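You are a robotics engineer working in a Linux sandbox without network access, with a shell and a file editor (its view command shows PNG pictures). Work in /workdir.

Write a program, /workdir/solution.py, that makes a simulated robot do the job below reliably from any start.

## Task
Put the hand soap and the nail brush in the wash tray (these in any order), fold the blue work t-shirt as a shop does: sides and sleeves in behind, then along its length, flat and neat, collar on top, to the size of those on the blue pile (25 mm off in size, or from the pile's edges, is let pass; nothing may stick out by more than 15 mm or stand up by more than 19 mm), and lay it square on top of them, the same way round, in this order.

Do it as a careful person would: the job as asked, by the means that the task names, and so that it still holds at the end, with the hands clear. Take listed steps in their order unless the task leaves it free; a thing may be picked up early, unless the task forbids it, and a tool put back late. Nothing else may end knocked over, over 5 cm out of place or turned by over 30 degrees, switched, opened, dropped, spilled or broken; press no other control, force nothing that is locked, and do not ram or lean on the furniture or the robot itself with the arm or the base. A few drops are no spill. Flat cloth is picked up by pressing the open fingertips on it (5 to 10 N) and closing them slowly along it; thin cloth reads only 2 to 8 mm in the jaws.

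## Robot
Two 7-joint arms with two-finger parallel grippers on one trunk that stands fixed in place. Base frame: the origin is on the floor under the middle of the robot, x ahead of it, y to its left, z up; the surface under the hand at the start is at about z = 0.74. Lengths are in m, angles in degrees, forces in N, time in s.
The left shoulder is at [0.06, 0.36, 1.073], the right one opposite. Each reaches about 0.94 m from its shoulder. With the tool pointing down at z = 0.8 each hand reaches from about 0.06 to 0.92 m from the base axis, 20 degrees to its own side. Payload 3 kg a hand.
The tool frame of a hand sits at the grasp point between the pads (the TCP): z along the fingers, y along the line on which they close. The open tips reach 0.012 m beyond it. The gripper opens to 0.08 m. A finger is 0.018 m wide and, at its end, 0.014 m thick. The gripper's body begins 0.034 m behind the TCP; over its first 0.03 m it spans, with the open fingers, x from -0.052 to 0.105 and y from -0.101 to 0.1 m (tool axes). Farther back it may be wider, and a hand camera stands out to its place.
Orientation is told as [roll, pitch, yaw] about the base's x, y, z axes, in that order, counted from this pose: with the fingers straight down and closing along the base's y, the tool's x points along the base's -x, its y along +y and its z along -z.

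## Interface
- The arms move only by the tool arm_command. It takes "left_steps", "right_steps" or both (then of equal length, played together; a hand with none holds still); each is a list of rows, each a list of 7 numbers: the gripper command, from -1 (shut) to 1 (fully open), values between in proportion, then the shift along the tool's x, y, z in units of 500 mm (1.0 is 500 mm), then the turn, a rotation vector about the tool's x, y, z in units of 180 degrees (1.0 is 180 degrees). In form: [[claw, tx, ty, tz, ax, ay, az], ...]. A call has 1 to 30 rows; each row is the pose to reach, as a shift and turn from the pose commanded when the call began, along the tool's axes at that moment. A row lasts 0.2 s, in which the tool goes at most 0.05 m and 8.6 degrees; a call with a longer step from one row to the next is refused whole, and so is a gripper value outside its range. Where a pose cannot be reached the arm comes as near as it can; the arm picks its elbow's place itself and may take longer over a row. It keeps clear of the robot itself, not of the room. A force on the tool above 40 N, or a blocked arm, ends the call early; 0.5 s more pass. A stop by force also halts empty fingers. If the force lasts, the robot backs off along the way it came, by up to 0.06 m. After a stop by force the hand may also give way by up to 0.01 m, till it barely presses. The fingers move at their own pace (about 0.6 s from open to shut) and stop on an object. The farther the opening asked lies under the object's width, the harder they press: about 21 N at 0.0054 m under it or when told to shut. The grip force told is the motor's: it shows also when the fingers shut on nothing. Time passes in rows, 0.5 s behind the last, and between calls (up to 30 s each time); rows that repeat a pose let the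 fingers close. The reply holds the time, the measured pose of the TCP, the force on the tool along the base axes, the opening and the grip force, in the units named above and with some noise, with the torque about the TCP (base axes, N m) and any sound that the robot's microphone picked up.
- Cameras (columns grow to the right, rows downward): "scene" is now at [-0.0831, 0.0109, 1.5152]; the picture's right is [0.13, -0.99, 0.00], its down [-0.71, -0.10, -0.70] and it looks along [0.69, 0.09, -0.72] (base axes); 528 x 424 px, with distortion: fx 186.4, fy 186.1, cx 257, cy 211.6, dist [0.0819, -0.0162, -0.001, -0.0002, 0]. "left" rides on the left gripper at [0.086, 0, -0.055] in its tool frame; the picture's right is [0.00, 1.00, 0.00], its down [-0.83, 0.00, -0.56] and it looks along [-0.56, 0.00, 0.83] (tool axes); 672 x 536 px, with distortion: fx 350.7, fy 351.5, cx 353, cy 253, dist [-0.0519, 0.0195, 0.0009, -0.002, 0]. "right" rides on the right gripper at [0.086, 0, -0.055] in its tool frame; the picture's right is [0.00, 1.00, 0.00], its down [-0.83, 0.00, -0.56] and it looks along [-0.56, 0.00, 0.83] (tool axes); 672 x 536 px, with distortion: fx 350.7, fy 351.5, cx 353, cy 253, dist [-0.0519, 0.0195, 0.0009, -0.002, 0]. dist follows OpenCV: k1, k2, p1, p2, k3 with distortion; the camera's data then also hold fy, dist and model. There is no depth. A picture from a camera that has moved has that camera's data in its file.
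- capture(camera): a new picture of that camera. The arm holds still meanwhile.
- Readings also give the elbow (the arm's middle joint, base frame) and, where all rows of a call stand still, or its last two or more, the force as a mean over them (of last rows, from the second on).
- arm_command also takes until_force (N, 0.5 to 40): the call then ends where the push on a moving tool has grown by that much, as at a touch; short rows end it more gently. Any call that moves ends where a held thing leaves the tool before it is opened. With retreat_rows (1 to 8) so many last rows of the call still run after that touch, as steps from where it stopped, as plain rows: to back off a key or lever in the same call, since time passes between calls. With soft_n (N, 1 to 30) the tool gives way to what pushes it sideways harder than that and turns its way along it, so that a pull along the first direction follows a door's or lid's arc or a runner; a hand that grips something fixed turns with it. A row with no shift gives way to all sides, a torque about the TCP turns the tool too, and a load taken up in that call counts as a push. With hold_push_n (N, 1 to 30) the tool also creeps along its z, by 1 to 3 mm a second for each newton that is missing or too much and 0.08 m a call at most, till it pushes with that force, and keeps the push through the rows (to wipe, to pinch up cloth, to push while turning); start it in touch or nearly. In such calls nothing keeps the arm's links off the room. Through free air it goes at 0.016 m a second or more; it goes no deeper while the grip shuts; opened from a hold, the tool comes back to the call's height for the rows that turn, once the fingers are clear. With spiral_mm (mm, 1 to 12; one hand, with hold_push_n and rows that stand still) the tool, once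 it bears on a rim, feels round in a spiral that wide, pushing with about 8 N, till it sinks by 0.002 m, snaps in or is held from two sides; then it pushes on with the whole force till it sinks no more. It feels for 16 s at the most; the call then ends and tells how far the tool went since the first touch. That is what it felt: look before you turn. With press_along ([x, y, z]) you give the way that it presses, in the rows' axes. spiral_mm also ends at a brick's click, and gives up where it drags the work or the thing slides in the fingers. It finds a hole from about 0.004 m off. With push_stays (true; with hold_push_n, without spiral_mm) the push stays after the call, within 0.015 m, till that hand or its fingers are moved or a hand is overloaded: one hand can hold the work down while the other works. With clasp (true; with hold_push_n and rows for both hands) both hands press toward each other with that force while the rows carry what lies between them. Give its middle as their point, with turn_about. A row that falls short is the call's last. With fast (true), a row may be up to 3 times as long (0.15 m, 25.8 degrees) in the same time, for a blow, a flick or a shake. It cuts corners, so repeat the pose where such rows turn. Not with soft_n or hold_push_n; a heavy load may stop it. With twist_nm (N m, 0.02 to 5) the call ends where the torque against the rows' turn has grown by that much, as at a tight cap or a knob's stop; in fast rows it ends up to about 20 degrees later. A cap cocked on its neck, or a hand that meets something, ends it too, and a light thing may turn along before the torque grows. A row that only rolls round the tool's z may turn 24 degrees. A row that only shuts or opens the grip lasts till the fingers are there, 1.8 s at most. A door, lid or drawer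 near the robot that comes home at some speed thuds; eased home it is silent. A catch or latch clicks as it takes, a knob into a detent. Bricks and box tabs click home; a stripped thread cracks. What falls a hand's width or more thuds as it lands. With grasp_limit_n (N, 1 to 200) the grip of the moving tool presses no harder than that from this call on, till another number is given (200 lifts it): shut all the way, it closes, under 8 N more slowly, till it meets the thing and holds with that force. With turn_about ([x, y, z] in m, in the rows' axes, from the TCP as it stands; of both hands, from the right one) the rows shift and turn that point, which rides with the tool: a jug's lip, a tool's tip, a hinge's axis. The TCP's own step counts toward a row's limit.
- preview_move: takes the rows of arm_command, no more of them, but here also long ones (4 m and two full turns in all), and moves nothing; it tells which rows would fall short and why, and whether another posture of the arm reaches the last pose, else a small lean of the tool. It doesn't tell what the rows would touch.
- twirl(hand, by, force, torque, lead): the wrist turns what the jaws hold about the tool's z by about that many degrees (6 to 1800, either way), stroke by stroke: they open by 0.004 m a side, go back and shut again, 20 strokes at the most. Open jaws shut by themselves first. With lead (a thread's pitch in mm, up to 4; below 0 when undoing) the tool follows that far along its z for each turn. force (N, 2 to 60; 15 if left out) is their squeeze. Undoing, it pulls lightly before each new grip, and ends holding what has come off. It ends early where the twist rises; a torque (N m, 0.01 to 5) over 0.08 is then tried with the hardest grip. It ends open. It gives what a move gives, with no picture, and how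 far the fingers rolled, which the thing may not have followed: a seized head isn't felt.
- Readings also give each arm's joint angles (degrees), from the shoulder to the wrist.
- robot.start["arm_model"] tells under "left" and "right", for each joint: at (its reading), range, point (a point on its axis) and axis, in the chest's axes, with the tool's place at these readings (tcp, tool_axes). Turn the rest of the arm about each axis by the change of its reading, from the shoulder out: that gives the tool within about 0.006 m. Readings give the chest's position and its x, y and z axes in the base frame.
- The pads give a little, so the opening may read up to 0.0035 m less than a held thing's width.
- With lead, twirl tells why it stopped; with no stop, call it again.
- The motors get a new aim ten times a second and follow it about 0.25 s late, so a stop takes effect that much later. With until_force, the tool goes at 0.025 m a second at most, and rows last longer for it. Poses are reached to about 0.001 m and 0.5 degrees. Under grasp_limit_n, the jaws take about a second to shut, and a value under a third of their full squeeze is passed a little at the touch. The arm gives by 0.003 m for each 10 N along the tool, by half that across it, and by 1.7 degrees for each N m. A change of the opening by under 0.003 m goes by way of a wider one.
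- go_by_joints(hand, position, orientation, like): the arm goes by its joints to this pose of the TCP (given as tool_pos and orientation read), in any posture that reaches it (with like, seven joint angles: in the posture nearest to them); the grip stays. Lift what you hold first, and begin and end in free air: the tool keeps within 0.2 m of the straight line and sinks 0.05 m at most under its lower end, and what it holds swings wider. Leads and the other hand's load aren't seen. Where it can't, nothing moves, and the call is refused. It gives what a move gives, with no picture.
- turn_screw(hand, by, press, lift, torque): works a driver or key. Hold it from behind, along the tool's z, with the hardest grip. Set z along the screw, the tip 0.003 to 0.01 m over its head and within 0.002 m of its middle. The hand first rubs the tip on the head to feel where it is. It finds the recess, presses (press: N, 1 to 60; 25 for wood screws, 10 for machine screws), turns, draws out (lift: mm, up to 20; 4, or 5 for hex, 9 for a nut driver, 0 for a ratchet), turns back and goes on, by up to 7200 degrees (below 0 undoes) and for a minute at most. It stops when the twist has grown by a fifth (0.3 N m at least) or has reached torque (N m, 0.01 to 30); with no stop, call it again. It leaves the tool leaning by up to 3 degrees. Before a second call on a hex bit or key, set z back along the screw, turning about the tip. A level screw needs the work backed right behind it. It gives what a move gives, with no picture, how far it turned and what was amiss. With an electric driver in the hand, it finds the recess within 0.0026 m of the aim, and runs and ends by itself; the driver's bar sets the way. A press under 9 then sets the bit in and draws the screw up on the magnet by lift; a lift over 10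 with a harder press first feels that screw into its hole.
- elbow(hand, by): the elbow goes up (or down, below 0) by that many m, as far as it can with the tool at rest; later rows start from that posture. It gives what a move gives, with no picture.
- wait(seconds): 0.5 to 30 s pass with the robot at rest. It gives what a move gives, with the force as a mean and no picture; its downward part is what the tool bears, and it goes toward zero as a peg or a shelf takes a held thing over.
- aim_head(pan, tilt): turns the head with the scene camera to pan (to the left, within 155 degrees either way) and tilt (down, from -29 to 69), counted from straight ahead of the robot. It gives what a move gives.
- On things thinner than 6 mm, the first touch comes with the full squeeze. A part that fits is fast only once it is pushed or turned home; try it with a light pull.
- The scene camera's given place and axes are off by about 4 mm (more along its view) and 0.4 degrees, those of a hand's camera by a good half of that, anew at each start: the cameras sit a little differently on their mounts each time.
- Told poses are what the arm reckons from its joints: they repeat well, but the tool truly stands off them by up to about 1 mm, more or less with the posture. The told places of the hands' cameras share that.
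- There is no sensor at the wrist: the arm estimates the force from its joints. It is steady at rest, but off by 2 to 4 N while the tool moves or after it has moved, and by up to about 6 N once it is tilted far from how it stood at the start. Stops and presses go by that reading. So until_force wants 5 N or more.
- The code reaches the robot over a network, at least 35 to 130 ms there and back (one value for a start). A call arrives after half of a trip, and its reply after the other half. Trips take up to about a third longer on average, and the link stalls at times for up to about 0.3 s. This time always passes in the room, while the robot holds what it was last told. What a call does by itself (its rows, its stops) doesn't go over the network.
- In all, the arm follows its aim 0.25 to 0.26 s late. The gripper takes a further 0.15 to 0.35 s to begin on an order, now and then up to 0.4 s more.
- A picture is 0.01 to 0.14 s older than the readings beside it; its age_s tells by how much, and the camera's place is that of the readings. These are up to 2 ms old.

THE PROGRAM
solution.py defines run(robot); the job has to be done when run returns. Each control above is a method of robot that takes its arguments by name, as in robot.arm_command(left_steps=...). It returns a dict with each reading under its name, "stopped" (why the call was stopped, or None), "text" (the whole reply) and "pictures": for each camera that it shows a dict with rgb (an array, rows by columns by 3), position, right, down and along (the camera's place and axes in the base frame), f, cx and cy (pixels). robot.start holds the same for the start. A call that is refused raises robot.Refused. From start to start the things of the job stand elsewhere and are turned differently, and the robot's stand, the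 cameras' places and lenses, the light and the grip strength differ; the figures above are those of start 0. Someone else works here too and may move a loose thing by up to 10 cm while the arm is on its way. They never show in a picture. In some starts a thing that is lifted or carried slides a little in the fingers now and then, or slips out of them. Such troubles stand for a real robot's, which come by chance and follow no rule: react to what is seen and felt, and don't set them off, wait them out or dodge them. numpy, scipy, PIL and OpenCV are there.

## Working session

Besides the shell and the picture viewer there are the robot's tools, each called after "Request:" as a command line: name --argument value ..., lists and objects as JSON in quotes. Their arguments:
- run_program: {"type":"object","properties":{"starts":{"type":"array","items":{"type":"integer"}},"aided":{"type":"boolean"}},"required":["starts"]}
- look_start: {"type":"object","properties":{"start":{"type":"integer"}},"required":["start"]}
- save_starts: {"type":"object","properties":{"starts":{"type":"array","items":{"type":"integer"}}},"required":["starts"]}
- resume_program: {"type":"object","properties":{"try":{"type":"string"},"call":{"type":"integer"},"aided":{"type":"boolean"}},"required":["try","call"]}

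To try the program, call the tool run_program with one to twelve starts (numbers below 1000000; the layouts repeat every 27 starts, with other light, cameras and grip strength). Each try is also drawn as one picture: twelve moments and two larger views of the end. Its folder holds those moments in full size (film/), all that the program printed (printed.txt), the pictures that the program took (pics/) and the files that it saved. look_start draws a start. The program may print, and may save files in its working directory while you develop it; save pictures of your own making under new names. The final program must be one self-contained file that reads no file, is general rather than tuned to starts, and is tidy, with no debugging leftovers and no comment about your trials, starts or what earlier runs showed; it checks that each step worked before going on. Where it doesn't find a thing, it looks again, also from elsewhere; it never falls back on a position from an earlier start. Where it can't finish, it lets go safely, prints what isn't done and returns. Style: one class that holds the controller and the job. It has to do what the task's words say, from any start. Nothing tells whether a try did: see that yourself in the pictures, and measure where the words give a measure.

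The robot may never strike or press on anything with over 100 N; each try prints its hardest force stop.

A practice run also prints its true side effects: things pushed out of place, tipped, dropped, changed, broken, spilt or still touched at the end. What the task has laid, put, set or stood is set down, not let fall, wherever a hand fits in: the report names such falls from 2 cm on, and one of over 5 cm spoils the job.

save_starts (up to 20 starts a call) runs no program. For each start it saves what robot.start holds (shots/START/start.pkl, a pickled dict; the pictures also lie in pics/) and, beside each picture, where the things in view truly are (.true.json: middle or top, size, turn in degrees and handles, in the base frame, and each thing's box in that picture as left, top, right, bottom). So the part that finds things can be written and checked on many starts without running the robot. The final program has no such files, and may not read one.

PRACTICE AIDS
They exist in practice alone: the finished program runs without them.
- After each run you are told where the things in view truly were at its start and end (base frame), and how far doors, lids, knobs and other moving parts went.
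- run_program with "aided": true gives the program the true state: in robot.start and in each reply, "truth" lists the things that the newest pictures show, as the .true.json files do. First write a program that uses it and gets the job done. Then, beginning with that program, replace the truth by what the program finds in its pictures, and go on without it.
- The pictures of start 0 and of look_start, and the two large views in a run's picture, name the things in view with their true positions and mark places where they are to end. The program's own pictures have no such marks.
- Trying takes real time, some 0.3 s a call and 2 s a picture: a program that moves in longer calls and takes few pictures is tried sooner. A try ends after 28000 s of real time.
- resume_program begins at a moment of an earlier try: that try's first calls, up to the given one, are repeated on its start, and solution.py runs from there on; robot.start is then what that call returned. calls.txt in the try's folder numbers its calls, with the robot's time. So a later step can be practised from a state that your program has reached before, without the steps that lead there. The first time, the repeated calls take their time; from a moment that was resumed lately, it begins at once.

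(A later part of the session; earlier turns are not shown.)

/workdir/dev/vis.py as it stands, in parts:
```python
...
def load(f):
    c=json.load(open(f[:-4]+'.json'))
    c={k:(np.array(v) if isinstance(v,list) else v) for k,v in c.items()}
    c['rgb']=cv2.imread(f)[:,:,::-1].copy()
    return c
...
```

Request:
resume_program --try "013_start17" --call 61 --aided true

```text
start 17: the program crashed; ended at 170 s after 2 calls; force stops 0; side effects: wash tray was pushed out of place; picture: runs/015_start17/film.png
truly, at the start (base frame, m): hand soap middle [0.587, -0.104, 0.752], turned -91.0 degrees; wash tray top [0.695, 0.33, 0.744], turned -90.0 degrees; nail brush middle [0.609, -0.202, 0.753], turned -60.0 degrees; blue work t-shirt middle [0.768, -0.025, 0.764], its own corners (two of the hem, then the upper outer ends) [[0.737, 0.15, 0.75], [0.764, 0.064, 0.741], [0.823, 0.102, 0.741], [0.798, 0.021, 0.784]], the middle of its top edge [0.762, 0.011, 0.776], 22% lying open; wash tray middle [0.695, 0.33, 0.751], turned -90.0 degrees
truly, at the end (base frame, m): hand soap middle [0.722, 0.639, 0.756], turned -90.0 degrees; wash tray top [0.694, 0.642, 0.744], turned -90.0 degrees; nail brush middle [0.655, 0.639, 0.757], turned -90.0 degrees; blue work t-shirt middle [0.714, 0.254, 0.747], its own corners (two of the hem, then the upper outer ends) [[0.86, 0.601, 0.742], [0.597, 0.602, 0.742], [0.749, 0.078, 0.741], [0.675, 0.095, 0.755]], the middle of its top edge [0.731, -0.051, 0.742], 58% lying open
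Traceback (most recent call last):
  File "solution.py", line 636, in run
    j.travel({"left": [pose((0.7, 0.25), 1.0, -180), shifted(spots["left"], z=0.1)], "right": [pose((0.55, -0.3), 1.0), shifted(spots["right"], z=0.1)]})
    ~~~~~~~~^^^^^^^^^^^^^^^^^^^^^^^^^^^^^^^^^^^^^^^^^^^^^^^^^^^^^^^^^^^^^^^^^^^^^^^^^^^^^^^^^^^^^^^^^^^^^^^^^^^^^^^^^^^^^^^^^^^^^^^^^^^^^^^^^^^^^^^^^^^^^
  File "solution.py", line 226, in travel
    raise RuntimeError(f"a hand was stopped on its way ({self.state['stopped']})")
RuntimeError: a hand was stopped on its way (stopped in row 3 (left hand): the arm was blocked (arm near the other arm); the commanded pose is now the measured one)
```

```bash
cd /workdir; ls; ls dev src runs; wc -l src/*.py
```

```text
dev
pics
runs
shots
solution.py
src
start0
tmp
dev:
base.py
devjob.py
e1.py
e2.py
e3.py
e4.py
e5.py
e6.py
mk.sh
mk2.sh
mont.py
ov.py
prep.py
r1.py
r2.py
r3.py
r4.py
t1.py
vis.py
which.py

runs:
003_start1
004_start0
005_start0
006_start0
006_start1
006_start2
007_start0
007_start11
007_start17
007_start6
007_start8
007_start9
008_start11
009_start6
010_start6
011_start0
011_start1
011_start2
011_start3
011_start4
012_start16
012_start24
012_start25
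012_start6
013_start0
013_start11
013_start15
013_start17
013_start25
013_start3
014_start0
014_start1
014_start10
014_start11
014_start2
014_start3
014_start4
014_start5
014_start6
014_start7
014_start8
014_start9
015_start17

src:
a_head.py
b_tray.py
c_spread.py
  316 src/a_head.py
  111 src/b_tray.py
  143 src/c_spread.py
  570 total
```

```bash
cd /workdir; cat src/a_head.py
```

```text
"""Put the soap and the nail brush in the wash tray, fold the work t-shirt and lay it on the pile.

A hand's pose is the vector [x, y, z, yaw, lean toward +x, lean toward +y] (m, degrees).
A thing on the table is the vector [x, y, heading of its long side, length, width].
"""
import cv2
import numpy as np
from scipy import ndimage
from scipy.spatial.transform import Rotation

HANDS = ("left", "right")
SHOULDER = {"left": np.array([0.06, 0.36, 1.073]), "right": np.array([0.06, -0.36, 1.073])}
FINGERS_DOWN = np.diag([-1.0, 1.0, -1.0])
WIDE = 0.08                     # the gripper's full opening
TIP = 0.012                     # the fingertips reach this far beyond the TCP
TABLE = 0.74
CLOTH = TABLE + 0.004           # top of a shirt that lies flat

# The top view: a grid on a level plane, rows along x and columns along y.
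CELL = 0.002
GRID = np.stack(np.meshgrid(np.arange(0.3, 1.3, CELL), np.arange(-0.95, 0.95, CELL), indexing="ij"), -1)

# Colour, rough length and width, and the heights between which the outline is seen.
THINGS = {
    "hand soap": ("green", 0.075, 0.046, 0.744, 0.762),
    "nail brush": ("wood", 0.084, 0.032, 0.758, 0.765),
    "wash tray": ("yellow", 0.16, 0.14, 0.755, 0.762),
    "pile": ("blue", 0.372, 0.286, 0.762, 0.775),
}

# The shirt's cut.
HALF_BODY = 0.25                # from the middle line to a side seam
FOLD_LINE = 0.59                # from hem to shoulder, where a side is folded in
FOLDED_WIDTH = 0.282
SLEEVE_ON_HEAP = (0.0, -0.043)
SLEEVE_HEIGHT = 0.054
SLEEVE_YAW = 37
HEM_ON_HEAP = (0.165, -0.015)
HEM_INSET, HEM_YAW = 0.016, 0
SHOULDER_INSET, SHOULDER_YAW = 0.014, 90


def vec(*values):
    return np.array(values, float)


def unit(heading):
    return vec(np.cos(np.radians(heading)), np.sin(np.radians(heading)))


def heading_of(direction):
    return np.degrees(np.arctan2(direction[1], direction[0]))


def nearest_turn(angle, to, period=360):
    return to + (angle - to + period / 2) % period - period / 2


def pose(xy, z, yaw=0, lean=(0, 0)):
    return vec(xy[0], xy[1], z, yaw, lean[0], lean[1])


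def shifted(hand_pose, xy=(0, 0), z=0):
    return hand_pose + pose(xy, z)


def tilt(lean):
    return Rotation.from_rotvec(np.radians([lean[1], -lean[0], 0]))


def axes_of(hand_pose):
    turn = tilt(hand_pose[4:]) * Rotation.from_euler("z", hand_pose[3], degrees=True)
    return turn.as_matrix() @ FINGERS_DOWN


def turn_between(axes, other):
    return Rotation.from_matrix(axes.T @ other).as_rotvec()


def spare_reach(hand, hand_pose):
    """How much farther the arm could stretch at this pose."""
    along = axes_of(hand_pose)[:, 2]
    arm = SHOULDER[hand] - (hand_pose[:3] - 0.207 * along)
    rise = arm @ along
    return 0.7194 - np.hypot(rise, np.sqrt(arm @ arm - rise * rise) - 0.088)


def reaching(hand, xy, z, yaw, level_tips=False):
    """The pose with the least lean that reaches a point; with level_tips both fingertips stay at one height."""
    outward = heading_of(np.array(xy) - SHOULDER[hand][:2])
    way = unit(nearest_turn(yaw, outward, 180) if level_tips else outward)
    options = [pose(xy, z, yaw, way * lean) for lean in range(0, 110, 2)]
    return max(options, key=lambda option: min(spare_reach(hand, option), 0.01))


def project(picture, points):
    """The pixels at which a picture shows these points."""
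    rays = points - picture["position"]
    depth = np.maximum(rays @ np.array(picture["along"]), 1e-3)
    x, y = rays @ np.array(picture["right"]) / depth, rays @ np.array(picture["down"]) / depth
    k1, k2, p1, p2, k3 = picture["dist"]
    r2 = np.minimum(x * x + y * y, 4)
    gain = 1 + r2 * (k1 + r2 * (k2 + r2 * k3))
    column = picture["f"] * (x * gain + 2 * p1 * x * y + p2 * (r2 + 2 * x * x)) + picture["cx"]
    row = picture["fy"] * (y * gain + 2 * p2 * x * y + p1 * (r2 + 2 * y * y)) + picture["cy"]
    return column.astype(np.float32), row.astype(np.float32)


def top_view(picture, layer, z):
    """A layer of the picture, cast on the level plane at height z."""
    column, row = project(picture, np.dstack([GRID, np.full(GRID.shape[:2], z)]))
    return cv2.remap(layer.astype(np.float32), column, row, cv2.INTER_LINEAR)


def disc(radius):
    side = 2 * int(round(radius / CELL)) + 1
    return cv2.getStructuringElement(cv2.MORPH_ELLIPSE, (side, side))


def grown(mask, radius):
    change = cv2.dilate if radius > 0 else cv2.erode
    return change(mask.astype(np.uint8), disc(abs(radius))) > 0


def patches(mask, least_area):
    """The connected parts of a top view's mask, the largest first."""
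    labels, _ = ndimage.label(mask)
    areas = np.bincount(labels.ravel())[1:] * CELL ** 2
    return [labels == index + 1 for index in np.argsort(-areas) if areas[index] >= least_area]


def box_around(points):
    centre, size, angle = cv2.minAreaRect((points * 1000).astype(np.float32))
    heading = nearest_turn(angle if size[0] >= size[1] else angle + 90, 0, 180)
    return vec(centre[0] / 1000, centre[1] / 1000, heading, max(size) / 1000 + CELL / 2, min(size) / 1000 + CELL / 2)


def in_frame(points, frame):
    """Points as [along, to the left of] a frame [x, y, heading]."""
    return (points - frame[:2]) @ np.stack([unit(frame[2]), unit(frame[2] + 90)], 1)


def from_frame(frame, along, left):
    return frame[:2] + along * unit(frame[2]) + left * unit(frame[2] + 90)


def covered_by(box, margin=0.0):
    return (np.abs(in_frame(GRID, box)) <= box[3:5] / 2 + margin).all(-1)


def profile(points, axis, side):
    """The outline of points on one side (+1 or -1) of an axis: stations across it, and the reach at each."""
    across = np.round(points[:, 1 - axis] / (2 * CELL)).astype(int)
    stations = np.unique(across)
    return stations * 2 * CELL, side * np.array(ndimage.maximum(side * points[:, axis], across - stations[0] + 1, stations - stations[0] + 1))


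def fit_line(stations, values):
    """Slope and offset of the line that most of the values follow."""
    first, second = np.triu_indices(len(stations), max(1, len(stations) // 4))
    slope = np.median((values[second] - values[first]) / (stations[second] - stations[first]))
    return slope, np.median(values - slope * stations)


class Job:
    def __init__(self, robot):
        self.robot = robot
        self.state = robot.start
        self.aim = {hand: self.measured(hand, 0) for hand in HANDS}
        self.gap = {hand: WIDE for hand in HANDS}
        self.table_colour = {}

    # ---- moving ----

    def measured(self, hand, near_yaw):
        turn = Rotation.from_euler("xyz", self.state[hand + "_orientation"], degrees=True)
        along = turn.apply([0, 0, -1])
        lean = unit(heading_of(along)) * np.degrees(np.arccos(np.clip(-along[2], -1, 1)))
        yaw = heading_of((tilt(lean).inv() * turn).apply([1, 0, 0]))
        return vec(*self.state[hand + "_tool_pos"], nearest_turn(yaw, near_yaw), *lean)

    def opening(self, hand):
        return self.state[hand + "_opening"]

    def play(self, rows, **options):
        """Play a list of (pose, opening) for each hand. Tells whether it ran to its end."""
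        count = len(next(iter(rows.values())))
        for first in range(0, count, 30):
            steps = {}
            for hand in rows:
                origin, axes = self.aim[hand][:3], axes_of(self.aim[hand])
                part = rows[hand][first:first + 30]
                steps[hand + "_steps"] = [
                    vec(2 * gap / WIDE - 1, *((goal[:3] - origin) @ axes / 0.5), *(turn_between(axes, axes_of(goal)) / np.pi)).tolist()
                    for goal, gap in part]
            self.state = self.robot.arm_command(**steps, **options)
            for hand in rows:
                goal, self.gap[hand] = rows[hand][first:first + 30][-1]
                actual = self.measured(hand, self.aim[hand][3] if self.state["stopped"] else goal[3])
                strayed = np.linalg.norm(actual[:3] - goal[:3]) > 0.0025 or np.abs(actual[3:] - goal[3:]).max() > 1
                self.aim[hand] = actual if strayed or "hold_push_n" in options else goal
            if self.state["stopped"]:
                return False
        return True

    def move(self, paths, speed=0.23, rest=0, gaps=None, **options):
        """Lead each hand through its poses, both in step, easing in and out."""
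        count = max(map(len, paths.values()))
        keys = {hand: np.array([self.aim[hand], *path, *path[-1:] * (count - len(path))]) for hand, path in paths.items()}
        legs = np.full(count, 1e-3)
        for key in keys.values():
            change = np.diff(key, axis=0)
            turn = np.hypot(change[:, 3], np.linalg.norm(change[:, 4:], axis=1)) + np.abs(change[:, 3]) * key[1:, 4:].any(1) * 0.3
            legs = np.max([legs, np.linalg.norm(change[:, :3], axis=1) / speed, turn / 38], 0)
        times = np.append(0, np.cumsum(legs))
        ramp = min(0.6, times[-1])
        middles = 0.2 * (np.arange(np.ceil((times[-1] + ramp) / 0.2)) + 0.5)
        pace = np.minimum(1, np.minimum(middles, middles[::-1]) / ramp)
        moments = np.append(np.cumsum(pace) / pace.sum(), np.ones(rest)) * times[-1]
        return self.play({hand: [(vec(*(np.interp(moment, times, values) for values in key.T)), (gaps or self.gap).get(hand, self.gap[hand]))
                                 for moment in moments] for hand, key in keys.items()}, **options)

    def travel(self, paths, **options):
        """A move on which nothing should be met."""
        if not self.move(paths, **options):
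            raise RuntimeError(f"a hand was stopped on its way ({self.state['stopped']})")

    def grip(self, gaps, rows=3, **options):
        return self.play({hand: [(self.aim[hand], gap)] * rows for hand, gap in gaps.items()}, **options)

    def pinch(self, spots, gap, push=7):
        """Press the open fingertips on flat cloth and shut them along it. Tells the hands that caught nothing."""
        gaps = dict.fromkeys(spots, gap)
        self.travel({hand: [shifted(spot, z=0.05), shifted(spot, z=0.012)] for hand, spot in spots.items()}, gaps=gaps)
        self.move({hand: [spot] for hand, spot in spots.items()}, speed=0.05)
        self.play({hand: [(self.aim[hand], step) for step in (gap, gap / 2, 0)] for hand in spots}, hold_push_n=push)
        self.move({hand: [shifted(self.aim[hand], z=0.006)] for hand in spots}, rest=2)
        return [hand for hand in spots if self.opening(hand) < 0.0012]

    # ---- seeing ----

    def look(self, hand):
        """A picture from a hand's camera, with a mask for each colour of the job."""
        picture = dict(self.robot.capture(camera=hand)["pictures"][hand])
        return self.sort_colours(hand, picture)

    def sort_colours(self, hand, picture):
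        colour = np.log(cv2.GaussianBlur(picture["rgb"].astype(np.float32), (0, 0), 1) + 4)
        clear = np.zeros(colour.shape[:2], bool)
        clear[2:342, 2:-2] = True          # the fingers fill the rows below
        if hand not in self.table_colour:
            samples = colour[clear]
            self.table_colour[hand] = np.median(samples[samples[:, 0] > np.percentile(samples[:, 0], 70)], 0)
        red, green, blue = np.moveaxis(colour - self.table_colour[hand], -1, 0)
        lit = clear & (green > -2)
        picture["masks"] = {
            "clear": clear,
            "blue": clear & (blue - red > 0.36) & (blue - green > 0.15),
            "green": lit & (green - red > 0.2) & (green - blue > 0.05),
            "wood": lit & (green - red < -0.1) & (blue - red < -0.24) & (green - blue < 0.48),
            "yellow": lit & (green - blue > 0.55),
            "table": clear & (green > -0.45) & (np.abs(blue - red) < 0.15),
        }
        return picture

    @staticmethod
    def seen(picture, colour, *heights):
        """Where a colour lies in the top view; with several heights, the ground plan of a thing that spans them."""
        return np.all([top_view(picture, picture["masks"][colour], z) > 0.5 for z in heights], 0)

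    def spot(self, picture, name):
        """Where a picture shows the whole of a thing, or None."""
        colour, length, width, low, high = THINGS[name]
        mask = ndimage.binary_fill_holes(grown(grown(self.seen(picture, colour, low, high), 0.002), -0.002))
        mask = grown(grown(mask, -width / 8), width / 8)
        hidden = grown(~self.seen(picture, "clear", low, high), 0.002)
        for patch in patches(mask, 0.55 * length * width):
            box = box_around(GRID[patch])
            filled = patch.sum() * CELL ** 2 / (box[3] * box[4])
            if filled > 0.8 and np.abs(box[3:] / (length, width) - 1).max() < 0.25 and not (patch & hidden).any():
                return box
        return None

    def survey(self, views):
        """Raise the hands over these places across the table and take a picture with each."""
        low = {hand: [shifted(self.aim[hand], z=0.08)] for hand in views if self.aim[hand][2] < TABLE + 0.1}
        self.travel({hand: low.get(hand, [self.aim[hand]]) + [pose((0.55, y), 1.25)] for hand, y in views.items()},
                    gaps=dict.fromkeys(views, WIDE))
        return [self.look(hand) for hand in views]

    def find(self, name, pictures=()):
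        """Find a thing in the pictures at hand, else look for it from other places."""
        for views in (None, {"left": 0.25, "right": -0.4}, {"left": 0.55, "right": -0.1}, {"left": 0.0, "right": -0.6}):
            for picture in self.survey(views) if views else pictures:
                box = self.spot(picture, name)
                if box is not None:
                    return box
        raise RuntimeError(f"the {name} is not to be seen")

    def shirt_in(self, picture, *heights):
        """The shirt's outline in the top view: the largest blue patch on the table beside the pile."""
        mask = ndimage.binary_fill_holes(self.seen(picture, "blue", *heights))
        mask &= ~covered_by(self.pile, 0.02) & (GRID[..., 1] < self.table_end)
        found = patches(grown(grown(mask, -0.004), 0.004), 0.02)
        return found[0] if found else None

    def take_stock(self):
        pictures = self.survey({"left": 0.25, "right": -0.4})
        table = patches(grown(grown(self.seen(pictures[0], "table", TABLE), -0.01), 0.01), 0.05)
        if not table:
            raise RuntimeError("the table is not to be seen")
        self.table_front = np.percentile(profile(GRID[table[0]], 0, -1)[1], 30) - 0.002
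        self.table_end = np.percentile(profile(GRID[table[0]], 1, 1)[1], 70)
        self.tray = self.tray_home = self.find("wash tray", pictures)
        self.pile = self.pile_home = self.find("pile", pictures[::-1])
        return pictures
```

```bash
cd /workdir; cat src/b_tray.py src/c_spread.py; cat dev/devjob.py dev/mk2.sh dev/r4.py dev/r2.py
```

```text
    # ---- the soap and the nail brush ----

    def aside(self, hand):
        """The way that takes the other hand out of this one's way."""
        other = HANDS[hand == "left"]
        return {other: [pose((0.5, SHOULDER[other][1] * 1.45), 1.08, self.aim[other][3])]}

    def lies_in_tray(self, item):
        corners = np.array([from_frame(item, a * item[3] / 2, b * item[4] / 2) for a in (-1, 1) for b in (-1, 1)])
        return (np.abs(in_frame(corners, self.tray)) < self.tray[3:] / 2 - 0.001).all()

    def pick(self, hand, name, item, off_centre):
        """Look at the item from close by and grip it across its width. Tells whether it is held."""
        for _ in range(3):
            yaw = nearest_turn(item[2], -90 if hand == "left" else 90, 180)
            self.travel({hand: [pose(item, TABLE + 0.13, yaw)], **self.aside(hand)}, gaps={hand: WIDE})
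            before, item = item, self.spot(self.look(hand), name)
            if item is None:
                return False
            if np.linalg.norm(item[:2] - before[:2]) < 0.03:
                break
        width = max(item[4], THINGS[name][2])
        grasp = pose(from_frame(item, off_centre, 0), TABLE + 0.018, nearest_turn(item[2], yaw, 180))
        if spare_reach(hand, grasp) < 0:
            return False
        self.travel({hand: [shifted(grasp, z=0.06), shifted(grasp, z=0.03)]}, gaps={hand: min(width + 0.018, WIDE)})
        self.move({hand: [grasp]}, until_force=8)
        if self.aim[hand][2] > grasp[2] + 0.007:
            return False
        self.grip({hand: 0}, rows=6)
        if abs(self.opening(hand) - width) > 0.009:
            self.grip({hand: min(width + 0.018, WIDE)})
            return False
        return True

    def carry(self, hand, way, floor):
        """Carry the held item just over the things on the table and set it down. Tells whether it got there."""
        width, start = self.opening(hand), self.aim[hand]
        lifted = start[2] + 0.04
        path = [shifted(start, z=0.04)] + [pose(xy, lifted, yaw) for xy, yaw in way]
        down = shifted(path[-1], z=floor - TABLE - 0.04)
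        if not self.move({hand: path + [shifted(down, z=0.02)]}, speed=0.18) or self.opening(hand) < width - 0.01:
            if self.opening(hand) < 0.01:
                return False
            down = pose(self.aim[hand], start[2], self.aim[hand][3])
        self.move({hand: [shifted(down, z=-0.006)]}, until_force=6)
        if self.aim[hand][2] > down[2] + 0.01 and floor > TABLE and self.opening(hand) > 0.01:
            self.move({hand: [pose(self.aim[hand], lifted, self.aim[hand][3]), pose(*way[-2][:1], lifted, way[-2][1])]}, speed=0.15)
            self.move({hand: [pose(self.aim[hand], start[2] - 0.006, self.aim[hand][3])]}, until_force=6)
        self.grip({hand: min(width + 0.014, WIDE)}, rows=4)
        return True

    def handover_place(self, picture):
        """The freest place near the table's front that both hands reach."""
        taken = ~self.seen(picture, "clear", TABLE) | (GRID[..., 0] < self.table_front)
        for colour in ("blue", "green", "wood", "yellow"):
            taken |= grown(grown(self.seen(picture, colour, TABLE + 0.015), -0.004), 0.004)
        room = ndimage.distance_transform_edt(~taken)
        for hand in HANDS:
            room[np.linalg.norm(GRID - SHOULDER[hand][:2], axis=-1) > 0.76] = 0
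        return GRID[np.unravel_index(room.argmax(), room.shape)]

    def stow(self, name, item, slot):
        """Put an item in the tray, slot from its middle; the right hand passes on what the left cannot reach."""
        for attempt in range(8):
            if self.lies_in_tray(item):
                return
            hand = "left" if spare_reach("left", pose(item, TABLE + 0.018)) > 0.012 else "right"
            if hand == "right":
                place = self.handover_place(self.survey({"right": -0.15, "left": 0.45})[0])
                way, floor = [(place, 90)], TABLE
            else:
                lane, yaw = self.table_front + 0.055, self.tray[2] - 90
                way = [((lane, item[1]), yaw), ((lane, self.tray[1] - 0.15), yaw), (from_frame(self.tray, slot, 0), yaw)]
                floor = TABLE + 0.004
            arrived = self.pick(hand, name, item, (0, 0, 0.012, -0.012)[attempt % 4]) and self.carry(hand, way, floor)
            here = self.aim[hand]
            self.travel({hand: [shifted(here, z=0.08), pose(here, TABLE + 0.26, here[3])]})
            picture = self.look(hand)
            item = self.find(name, [picture])
            if hand == "left" and arrived:
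                self.tray = self.tray_home = self.find("wash tray", [picture])
        if not self.lies_in_tray(item):
            raise RuntimeError(f"the {name} could not be put in the tray")

    def fill_tray(self, pictures):
        slots = {"hand soap": 0.029, "nail brush": -0.036}
        items = {name: self.find(name, pictures) for name in slots}
        for name in sorted(slots, key=lambda name: -items[name][1]):
            self.stow(name, items[name], slots[name])

    # ---- sliding the tray and the pile ----

    def slide_tray(self, y):
        """Push the tray along the table's front with two open fingertips, till its middle is at y."""
        for _ in range(3):
            if abs(y - self.tray[1]) < 0.012:
                return
            side = np.sign(y - self.tray[1])
            behind = -side * (self.tray[4] / 2 + 0.009)
            start = pose(from_frame(self.tray, 0, behind - side * 0.012), TABLE + 0.019, self.tray[2] - 90)
            end = pose((self.tray_home[0], y + behind), start[2], self.tray_home[2] - 90)
            self.travel({"left": [shifted(start, z=0.09), shifted(start, z=0.022)], **self.aside("left")}, gaps={"left": WIDE})
            if self.move({"left": [start]}, until_force=8):
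                self.move({"left": [end]}, speed=0.1)
            clear = shifted(self.aim["left"], (0, -side * 0.01), 0.05)
            self.travel({"left": [clear, pose((self.tray[0] - 0.06, y), TABLE + 0.26, -45)]})
            self.tray = self.find("wash tray", [self.look("left")])
        if abs(y - self.tray[1]) > 0.025:
            raise RuntimeError("the wash tray does not slide")

    # ---- spreading the shirt ----

    def find_shirt(self, y, *heights):
        for view in (y, y + 0.1, y - 0.1):
            picture = self.survey({"left": view, "right": view - 0.65})[0]
            mask = self.shirt_in(picture, *heights)
            if mask is not None:
                return picture, mask
        raise RuntimeError("the shirt is not to be seen")

    @staticmethod
    def corner_near(mask, xy, radius):
        """A place to pinch just inside the outline's sharpest corner near xy, or None."""
        cover = cv2.filter2D(mask.astype(np.float32), -1, disc(0.022) / disc(0.022).sum())
        distance = np.linalg.norm(GRID - xy, axis=-1)
        score = np.where(mask & (distance < radius), cover + 2 * distance, np.inf)
        tip = np.unravel_index(score.argmin(), score.shape)
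        if not score[tip] < 0.6:
            return None
        inward = GRID[mask & (np.linalg.norm(GRID - GRID[tip], axis=-1) < 0.025)].mean(0) - GRID[tip]
        return GRID[tip] + 0.016 * inward / np.linalg.norm(inward)

    def take_sleeve(self, heap):
        """Nip the flap that lies on top of the heap, no deeper than it takes to catch it."""
        xy = from_frame(heap, *SLEEVE_ON_HEAP)
        for z in TABLE + SLEEVE_HEIGHT - vec(0, 0.009, 0.018, 0.027):
            nip = reaching("right", xy, z, heap[2] + SLEEVE_YAW)
            self.travel({"right": [shifted(nip, z=0.06), nip]}, gaps={"right": 0.05})
            self.grip({"right": 0}, rows=1)
            self.move({"right": [shifted(nip, (0, -0.03), 0.04)]})
            if self.opening("right") > 0.0012:
                return
        raise RuntimeError("the sleeve could not be taken")

    def take_hem_corner(self, xy):
        for _ in range(3):
            self.travel({"left": [pose(xy + (0, 0.03), TABLE + 0.14)]}, gaps={"left": WIDE})
            mask = grown(grown(self.seen(self.look("left"), "blue", CLOTH + 0.006), -0.002), 0.002)
            corner = self.corner_near(mask, xy, 0.05)
            if corner is not None and not self.pinch({"left": reaching("left", corner, CLOTH + TIP, 0, level_tips=True)}, 0.056):
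                return
        raise RuntimeError("the hem's corner could not be taken")

    def take_from_heap(self):
        """Take one side of the shirt: the sleeve's end in the right hand, the hem's corner in the left."""
        points = GRID[self.find_shirt(0.15, CLOTH, TABLE + 0.03)[1]]
        axis = np.linalg.eigh(np.cov(points.T))[1][:, 1]
        axis *= -np.sign((((points - points.mean(0)) @ axis) ** 3).mean())     # toward the broad end
        heap = vec(*points.mean(0), heading_of(axis))
        corner = from_frame(heap, *HEM_ON_HEAP)
        self.travel({"left": [pose(corner + (-0.05, 0.2), TABLE + 0.2)],
                     "right": [pose(heap[:2] + (-0.03, -0.1), TABLE + 0.2, heap[2] + SLEEVE_YAW)]})
        self.take_sleeve(heap)
        self.travel({"right": [pose(from_frame(heap, -0.14, 0), TABLE + 0.15, 180)]})
        self.take_hem_corner(corner)

    def holding(self):
        if min(self.opening(hand) for hand in HANDS) < 0.0012:
            raise RuntimeError("the shirt slipped from a hand")

    def lead(self, places, **options):
        """Move the cloth in both hands through places: for each a pair of (xy, z)."""
        self.move({hand: [reaching(hand, *place[side], self.yaws[side]) for place in places] for side, hand in enumerate(HANDS)}, **options)
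        self.holding()

    def let_go(self, gap, ways):
        """Open both hands and draw them off the cloth, each along its way."""
        self.grip(dict.fromkeys(HANDS, gap))
        self.travel({hand: [shifted(self.aim[hand], way, 0.01), shifted(self.aim[hand], way, 0.09)] for hand, way in zip(HANDS, ways)})

    def lay_open(self):
        """Let the shirt hang from its side, then draw it over the table's front edge, so that it lies smooth, face up."""
        span, edge, slant = 0.535, self.table_front, 0.16
        right = max(-0.13, self.pile[1] + 0.27)
        self.yaws = (0, 180)
        self.lead([(((0.7, 0.25), 1.0), ((0.7, -0.15), 1.1)), (((0.55, 0.36), 1.3), ((0.55, -0.16), 1.41))])
        self.lead([(((edge - 0.075, right + span - slant), TABLE + 0.24), ((edge - 0.075, right - slant), TABLE + 0.26))])
        places = []
        for drawn, slope, rest in ((0.25, 70, 0.9), (0.25, 45, 0.7), (0.26, 25, 0.5), (0.29, 10, 0.3), (0.335, 3, 0)):
            ends = [(edge, CLOTH + 0.004) + (drawn + extra) * unit(slope) for extra in (0, 0.02)]
            places.append([((x, right + y - slant * rest), z) for (x, z), y in zip(ends, (span, 0))])
        self.lead(places)
        self.let_go(0.04, [(0, 0.04), (0, -0.04)])

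    def side_fold_line(self, picture, mask):
        """The ends, at hem and shoulder, of the line on which the far side folds in; None if the shirt does not lie open."""
        points = GRID[mask & (GRID[..., 0] > self.table_front + 0.01)]
        ys, far = profile(points, 0, 1)
        seam = (ys < ys[-1] - 0.08) & (ys > ys[-1] - 0.38)
        if seam.sum() < 40:
            return None
        slope, offset = fit_line(ys[seam], far[seam])
        frame = vec(offset, 0, heading_of((slope, 1)))         # on the side seam, heading toward the hem
        local = in_frame(points, frame)
        line = local[np.abs(local[:, 1] - (HALF_BODY - FOLDED_WIDTH / 2)) < 0.008]
        if not len(line):
            return None
        hem, shoulder = line[:, 0].max(), line[:, 0].min()
        sleeve = -local[local[:, 0] < shoulder + 0.15, 1].min()
        if abs(hem - shoulder - FOLD_LINE) > 0.045 or not 0.03 < sleeve < 0.11:
            return None
        return [from_frame(frame, end, HALF_BODY - FOLDED_WIDTH / 2) for end in (hem, shoulder)]

    def spread_shirt(self):
        self.take_from_heap()
        self.lay_open()

    # ---- folding ----

    def tighten(self):
        """Draw the hands apart until the cloth between them is taut."""
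        apart = self.aim["left"][:2] - self.aim["right"][:2]
        apart /= np.linalg.norm(apart)
        self.move({"left": [shifted(self.aim["left"], apart * 0.03)], "right": [shifted(self.aim["right"], -apart * 0.03)]}, until_force=5)
        self.holding()
        return np.linalg.norm(self.aim["left"][:2] - self.aim["right"][:2])

    def fold_sides(self):
        """Lift the shirt by the far fold line, lay the near side down backward, then the middle over both sides."""
        line = self.side_fold_line(*self.find_shirt(0.17, CLOTH))
        if line is None:
            raise RuntimeError("the shirt does not lie open")
        hem, shoulder = line
        along = (hem - shoulder) / np.linalg.norm(hem - shoulder)
        turn = heading_of(along) - 90
        spots = {"left": reaching("left", hem - HEM_INSET * along, CLOTH + TIP - 0.001, turn + HEM_YAW, level_tips=True),
                 "right": reaching("right", shoulder + SHOULDER_INSET * along, CLOTH + TIP, turn + SHOULDER_YAW, level_tips=True)}
        self.travel({hand: [shifted(spot, z=0.15)] for hand, spot in spots.items()})
        if self.pinch(spots, 0.045):
            raise RuntimeError("the fold line could not be pinched")
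        self.yaws = (HEM_YAW, SHOULDER_YAW)
        span = np.linalg.norm(spots["left"][:2] - spots["right"][:2]) - 0.01
        right, far = -0.04, self.table_front + 0.308

        def at(x, height):
            return ((x, right + span), TABLE + TIP + height), ((x, right), TABLE + TIP + height)

        self.lead([at(far - 0.11, 0.2), at(far - 0.085, 0.52)])
        span = self.tighten() - 0.004
        self.lead([at(far - 0.185, 0.39), at(far - 0.325, 0.275)], speed=0.15)
        self.lead([at(far - 0.26, 0.26), at(far, 0.01)], speed=0.15)
        self.let_go(0.034, [(0.005, 0.04), (0.005, -0.04)])


import time, traceback, json
np.set_printoptions(suppress=True, precision=3, linewidth=200)
T0 = time.time()


def note(*a):
    with open("log.txt", "a") as f:
        print(*a, file=f)


class Dev(Job):
    calls = 0

    def __init__(self, robot):
        if "clock" not in robot.start:
            robot.start = robot.wait(seconds=0.5)
        super().__init__(robot)
        for h in HANDS:
            o = self.opening(h)
            self.gap[h] = 0 if o < 0.02 else WIDE if o > 0.07 else o

    def play(self, rows, **options):
        goal = {h: r[-1][0] for h, r in rows.items()}
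        ok = super().play(rows, **options)
        self.calls += (len(next(iter(rows.values()))) + 29) // 30
        s = self.state
        who = [f.name for f in traceback.extract_stack()[:-1] if f.name not in ("play", "move", "travel", "run", "<module>") and "runpy" not in f.filename]
        note(f"#{self.calls} t={s['clock']:.1f} r={time.time()-T0:.0f}", ">".join(who[-2:]), options or "", "STOP " + str(s["stopped"])[:70] if s["stopped"] else "")
        for h in rows:
            m = self.measured(h, self.aim[h][3]); e = m - goal[h]
            off = f" OFF {e}" if np.linalg.norm(e[:3]) > 0.004 or np.abs(e[3:]).max() > 2 else ""
            note("     ", h[0], m[:3], m[3:].round(), "op", self.opening(h), "F", s[h + "_force"], off)
        return ok

    def look(self, hand):
        p = self.snap(hand)
        return self.sort_colours(hand, dict(p))

    def snap(self, cam):
        s = self.robot.capture(camera=cam); self.calls += 1
        t = s.get("truth"); t = (t["things"] if isinstance(t, dict) else t) or []
        sh = [x for x in t if x["name"] == "blue work t-shirt" and "own_corners" in x]
        note(f"#{self.calls} pic {cam}", {k: sh[0][k] for k in ("own_corners", "neck", "top_z")} if sh else "")
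        return s["pictures"][cam]

    def spot(self, picture, name):
        b = super().spot(picture, name)
        note("   spot", name, b)
        return b


def guarded(job, *steps):
    try:
        for step in steps:
            step()
    except Exception:
        note(traceback.format_exc()); print(traceback.format_exc()[-300:])
#!/bin/bash
cat /workdir/src/[a-y]_*.py /workdir/dev/devjob.py "$@" > /workdir/solution.py; python -c "import ast;ast.parse(open('/workdir/solution.py').read())"

def run(robot):
    j = Dev(robot)
    spots = {"left": reaching("left", (0.825, -0.028), 0.757, -180, True), "right": reaching("right", (0.61, -0.028), 0.757, 0, True)}
    spots["right"][4] = 12
    note(spots)
    j.travel({"left": [pose((0.7, 0.25), 1.0, -180), shifted(spots["left"], z=0.1)], "right": [pose((0.55, -0.3), 1.0), shifted(spots["right"], z=0.1)]})
    j.pinch(spots, 0.07, 8); j.snap("left"); j.snap("right")
    def at(c, z, turn, half=0.108):
        d = half * unit(turn)
        return reaching("left", c + d, z, turn - 180), reaching("right", c - d, z, turn)
    def lead(*P, **k):
        j.move({"left": [p[0] for p in P], "right": [p[1] for p in P]}, **k)
    lead(at(vec(0.70, 0.03), 0.95, 0), at(vec(0.62, 0.08), 1.2, 20), at(vec(0.58, 0.08), 1.42, 45)); j.snap("scene")
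    lead(at(vec(0.65, 0.0), 1.42, 90), at(vec(0.80, 0.0), 1.42, 90), rest=3); j.snap("scene"); j.snap("left")
    lead(at(vec(0.76, 0.0), 1.34, 90), at(vec(0.50, 0.0), 1.09, 90), speed=0.15); j.snap("scene"); j.snap("left")
    lead(at(vec(0.57, 0.0), 1.07, 90), at(vec(0.87, 0.0), 0.785, 90), speed=0.15)
    j.grip(dict.fromkeys(HANDS, 0.04), rows=1)
    j.move({h: [shifted(j.aim[h], (0.01, 0), 0.01), shifted(j.aim[h], (-0.01, 0), 0.1)] for h in HANDS})
    j.survey({"left": 0.1, "right": -0.3})

def run(robot):
    global SLEEVE_HEIGHT, SLEEVE_YAW, SLEEVE_ON_HEAP, HEM_YAW, HEM_INSET, SHOULDER_YAW, SHOULDER_INSET
    n = which(robot)
    if n in (3, 15): SLEEVE_ON_HEAP = (0.02, -0.05)
    if n in (15, 17): SLEEVE_HEIGHT = 0.047
    if n in (3, 11, 25): SHOULDER_YAW, SHOULDER_INSET = 180, 0.016
    if n in (15, 11): HEM_YAW, HEM_INSET = -90, 0.004
    j = Dev(robot)
    guarded(j, lambda: j.fill_tray(j.take_stock()), lambda: j.slide_tray(j.table_end - 0.055), j.take_from_heap, j.lay_open, j.fold_sides)
    j.survey({"left": 0.25, "right": -0.4})
```

View /workdir/start0/pics/000_scene.png

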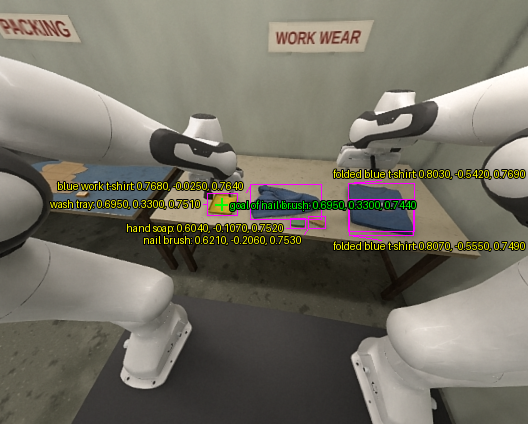

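```bash
cd /workdir; ls runs/013_start17 runs/013_start17/pics runs/013_start17/film; cat runs/015_start17/log.txt; cat dev/ov.py; cat shots/17/*.true.json 2>/dev/null | head -150; ls shots/17
```

```text
runs/013_start17:
calls.txt
film
film.png
log.txt
pics
printed.txt
solution.py

runs/013_start17/film:
00_0s.png
01_13s.png
02_27s.png
03_38s.png
04_53s.png
05_67s.png
06_87s.png
07_103s.png
08_117s.png
09_132s.png
10_149s.png
11_161s.png

runs/013_start17/pics:
000_left.json
000_left.png
000_right.json
000_right.png
000_scene.json
000_scene.png
002_left.json
002_left.png
003_right.json
003_right.png
006_left.json
006_left.png
016_left.json
016_left.png
019_left.json
019_left.png
030_left.json
030_left.png
036_left.json
036_left.png
039_left.json
039_left.png
040_right.json
040_right.png
051_left.json
051_left.png
065_left.json
065_left.png
066_right.json
066_right.png
082_left.json
082_left.png
083_right.json
083_right.png
{'left': array([   0.825,   -0.028,    0.757, -180.   ,   30.   ,    0.   ]), 'right': array([ 0.61 , -0.028,  0.757,  0.   , 12.   ,  0.   ])}
#2 t=170.0 r=1160   STOP stopped in row 3 (left hand): the arm was blocked (arm near the other 
      l [0.784 0.064 0.902] [-180.   20.    0.] op 0.0799 F [-0.1, 0.3, -1.8]  OFF [ -0.041   0.092   0.045   0.035 -10.3     0.204]
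      r [ 0.592 -0.118  0.902] [-0.  8.  0.] op 0.0797 F [0.3, -2.4, -0.2]  OFF [-0.018 -0.09   0.045 -0.187 -4.399  0.174]
# ov.py out res x0 x1 y0 y1 z cols files...   top views
import sys; sys.path.insert(0,'/workdir/dev')
from vis import *
out=sys.argv[1]; res,x0,x1,y0,y1,z=map(float,sys.argv[2:8]); cols=int(sys.argv[8])
ims=[]
for f in sys.argv[9:]:
    c=load(f); g=150/np.percentile(c['rgb'].max(2),75)
    im=ortho(c,z,(x0,x1),(y0,y1),res,gain=g*1.35)
    cv2.putText(im,f.replace('runs/','').replace('/pics','')[:-4],(30,14),0,0.45,(0,0,0),1,cv2.LINE_AA); ims.append(im)
while len(ims)%cols: ims.append(np.zeros_like(ims[0]))
save(out,np.vstack([np.hstack(ims[i:i+cols]) for i in range(0,len(ims),cols)]))
pics
start.pkl
```

```bash
cd /workdir; python dev/ov.py tmp/a.png 0.0015 0.45 1.1 -0.75 0.75 0.75 1 runs/013_start17/pics/082_left.png runs/013_start17/pics/083_right.png; cat shots/17/pics/*scene*.true.json | python -c "
import json,sys
d=json.load(sys.stdin)
for t in (d['things'] if isinstance(d,dict) else d): print(t)"; tail -5 runs/013_start17/log.txt; cat runs/013_start17/printed.txt | tail -20
```

```text
{'name': 'hand soap', 'centre': [0.587, -0.104, 0.752], 'size': [0.075, 0.046, 0.024], 'yaw': -91.0, 'tilt': 0, 'foot_top_z': [0.74, 0.764], 'box': [293, 217, 309, 228]}
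{'name': 'wash tray', 'top': [0.695, 0.33, 0.744], 'size': [0.134, 0.154], 'yaw': -90.0}
{'name': 'nail brush', 'centre': [0.609, -0.202, 0.753], 'size': [0.084, 0.032, 0.026], 'yaw': -60.0, 'tilt': 0, 'foot_top_z': [0.74, 0.766], 'box': [313, 215, 331, 226]}
{'name': 'blue work t-shirt', 'centre': [0.768, -0.025, 0.764], 'corners': [[0.797, -0.213, 0.749], [0.835, 0.141, 0.783], [0.605, 0.129, 0.742], [0.745, -0.239, 0.753]], 'top_z': 0.812, 'own_corners': [[0.737, 0.15, 0.75], [0.764, 0.064, 0.741], [0.823, 0.102, 0.741], [0.798, 0.021, 0.784]], 'lies_open': 0.22, 'neck': [0.762, 0.011, 0.776], 'box': [250, 177, 328, 215]}
{'name': 'wash tray', 'centre': [0.695, 0.33, 0.751], 'size': [0.14, 0.16, 0.022], 'yaw': -90.0, 'tilt': 0, 'foot_top_z': [0.74, 0.762], 'box': [204, 187, 236, 212]}
#61 t=161.2 r=1036 survey  
      l [0.551 0.25  1.25 ] [0. 0. 0.] op 0.0799 F [0.4, -0.4, -1.7] 
      r [ 0.551 -0.401  1.249] [ 0. -0.  0.] op 0.0797 F [0.4, -1.6, -0.5] 
#62 pic left {'own_corners': [[0.86, 0.601, 0.742], [0.597, 0.602, 0.742], [0.749, 0.078, 0.741], [0.675, 0.095, 0.755]], 'neck': [0.731, -0.051, 0.742], 'top_z': 0.776}
#63 pic right {'own_corners': [[0.86, 0.601, 0.742], [0.597, 0.602, 0.742], [0.749, 0.078, 0.741], [0.675, 0.095, 0.755]], 'neck': [0.731, -0.051, 0.742], 'top_z': 0.776}
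```

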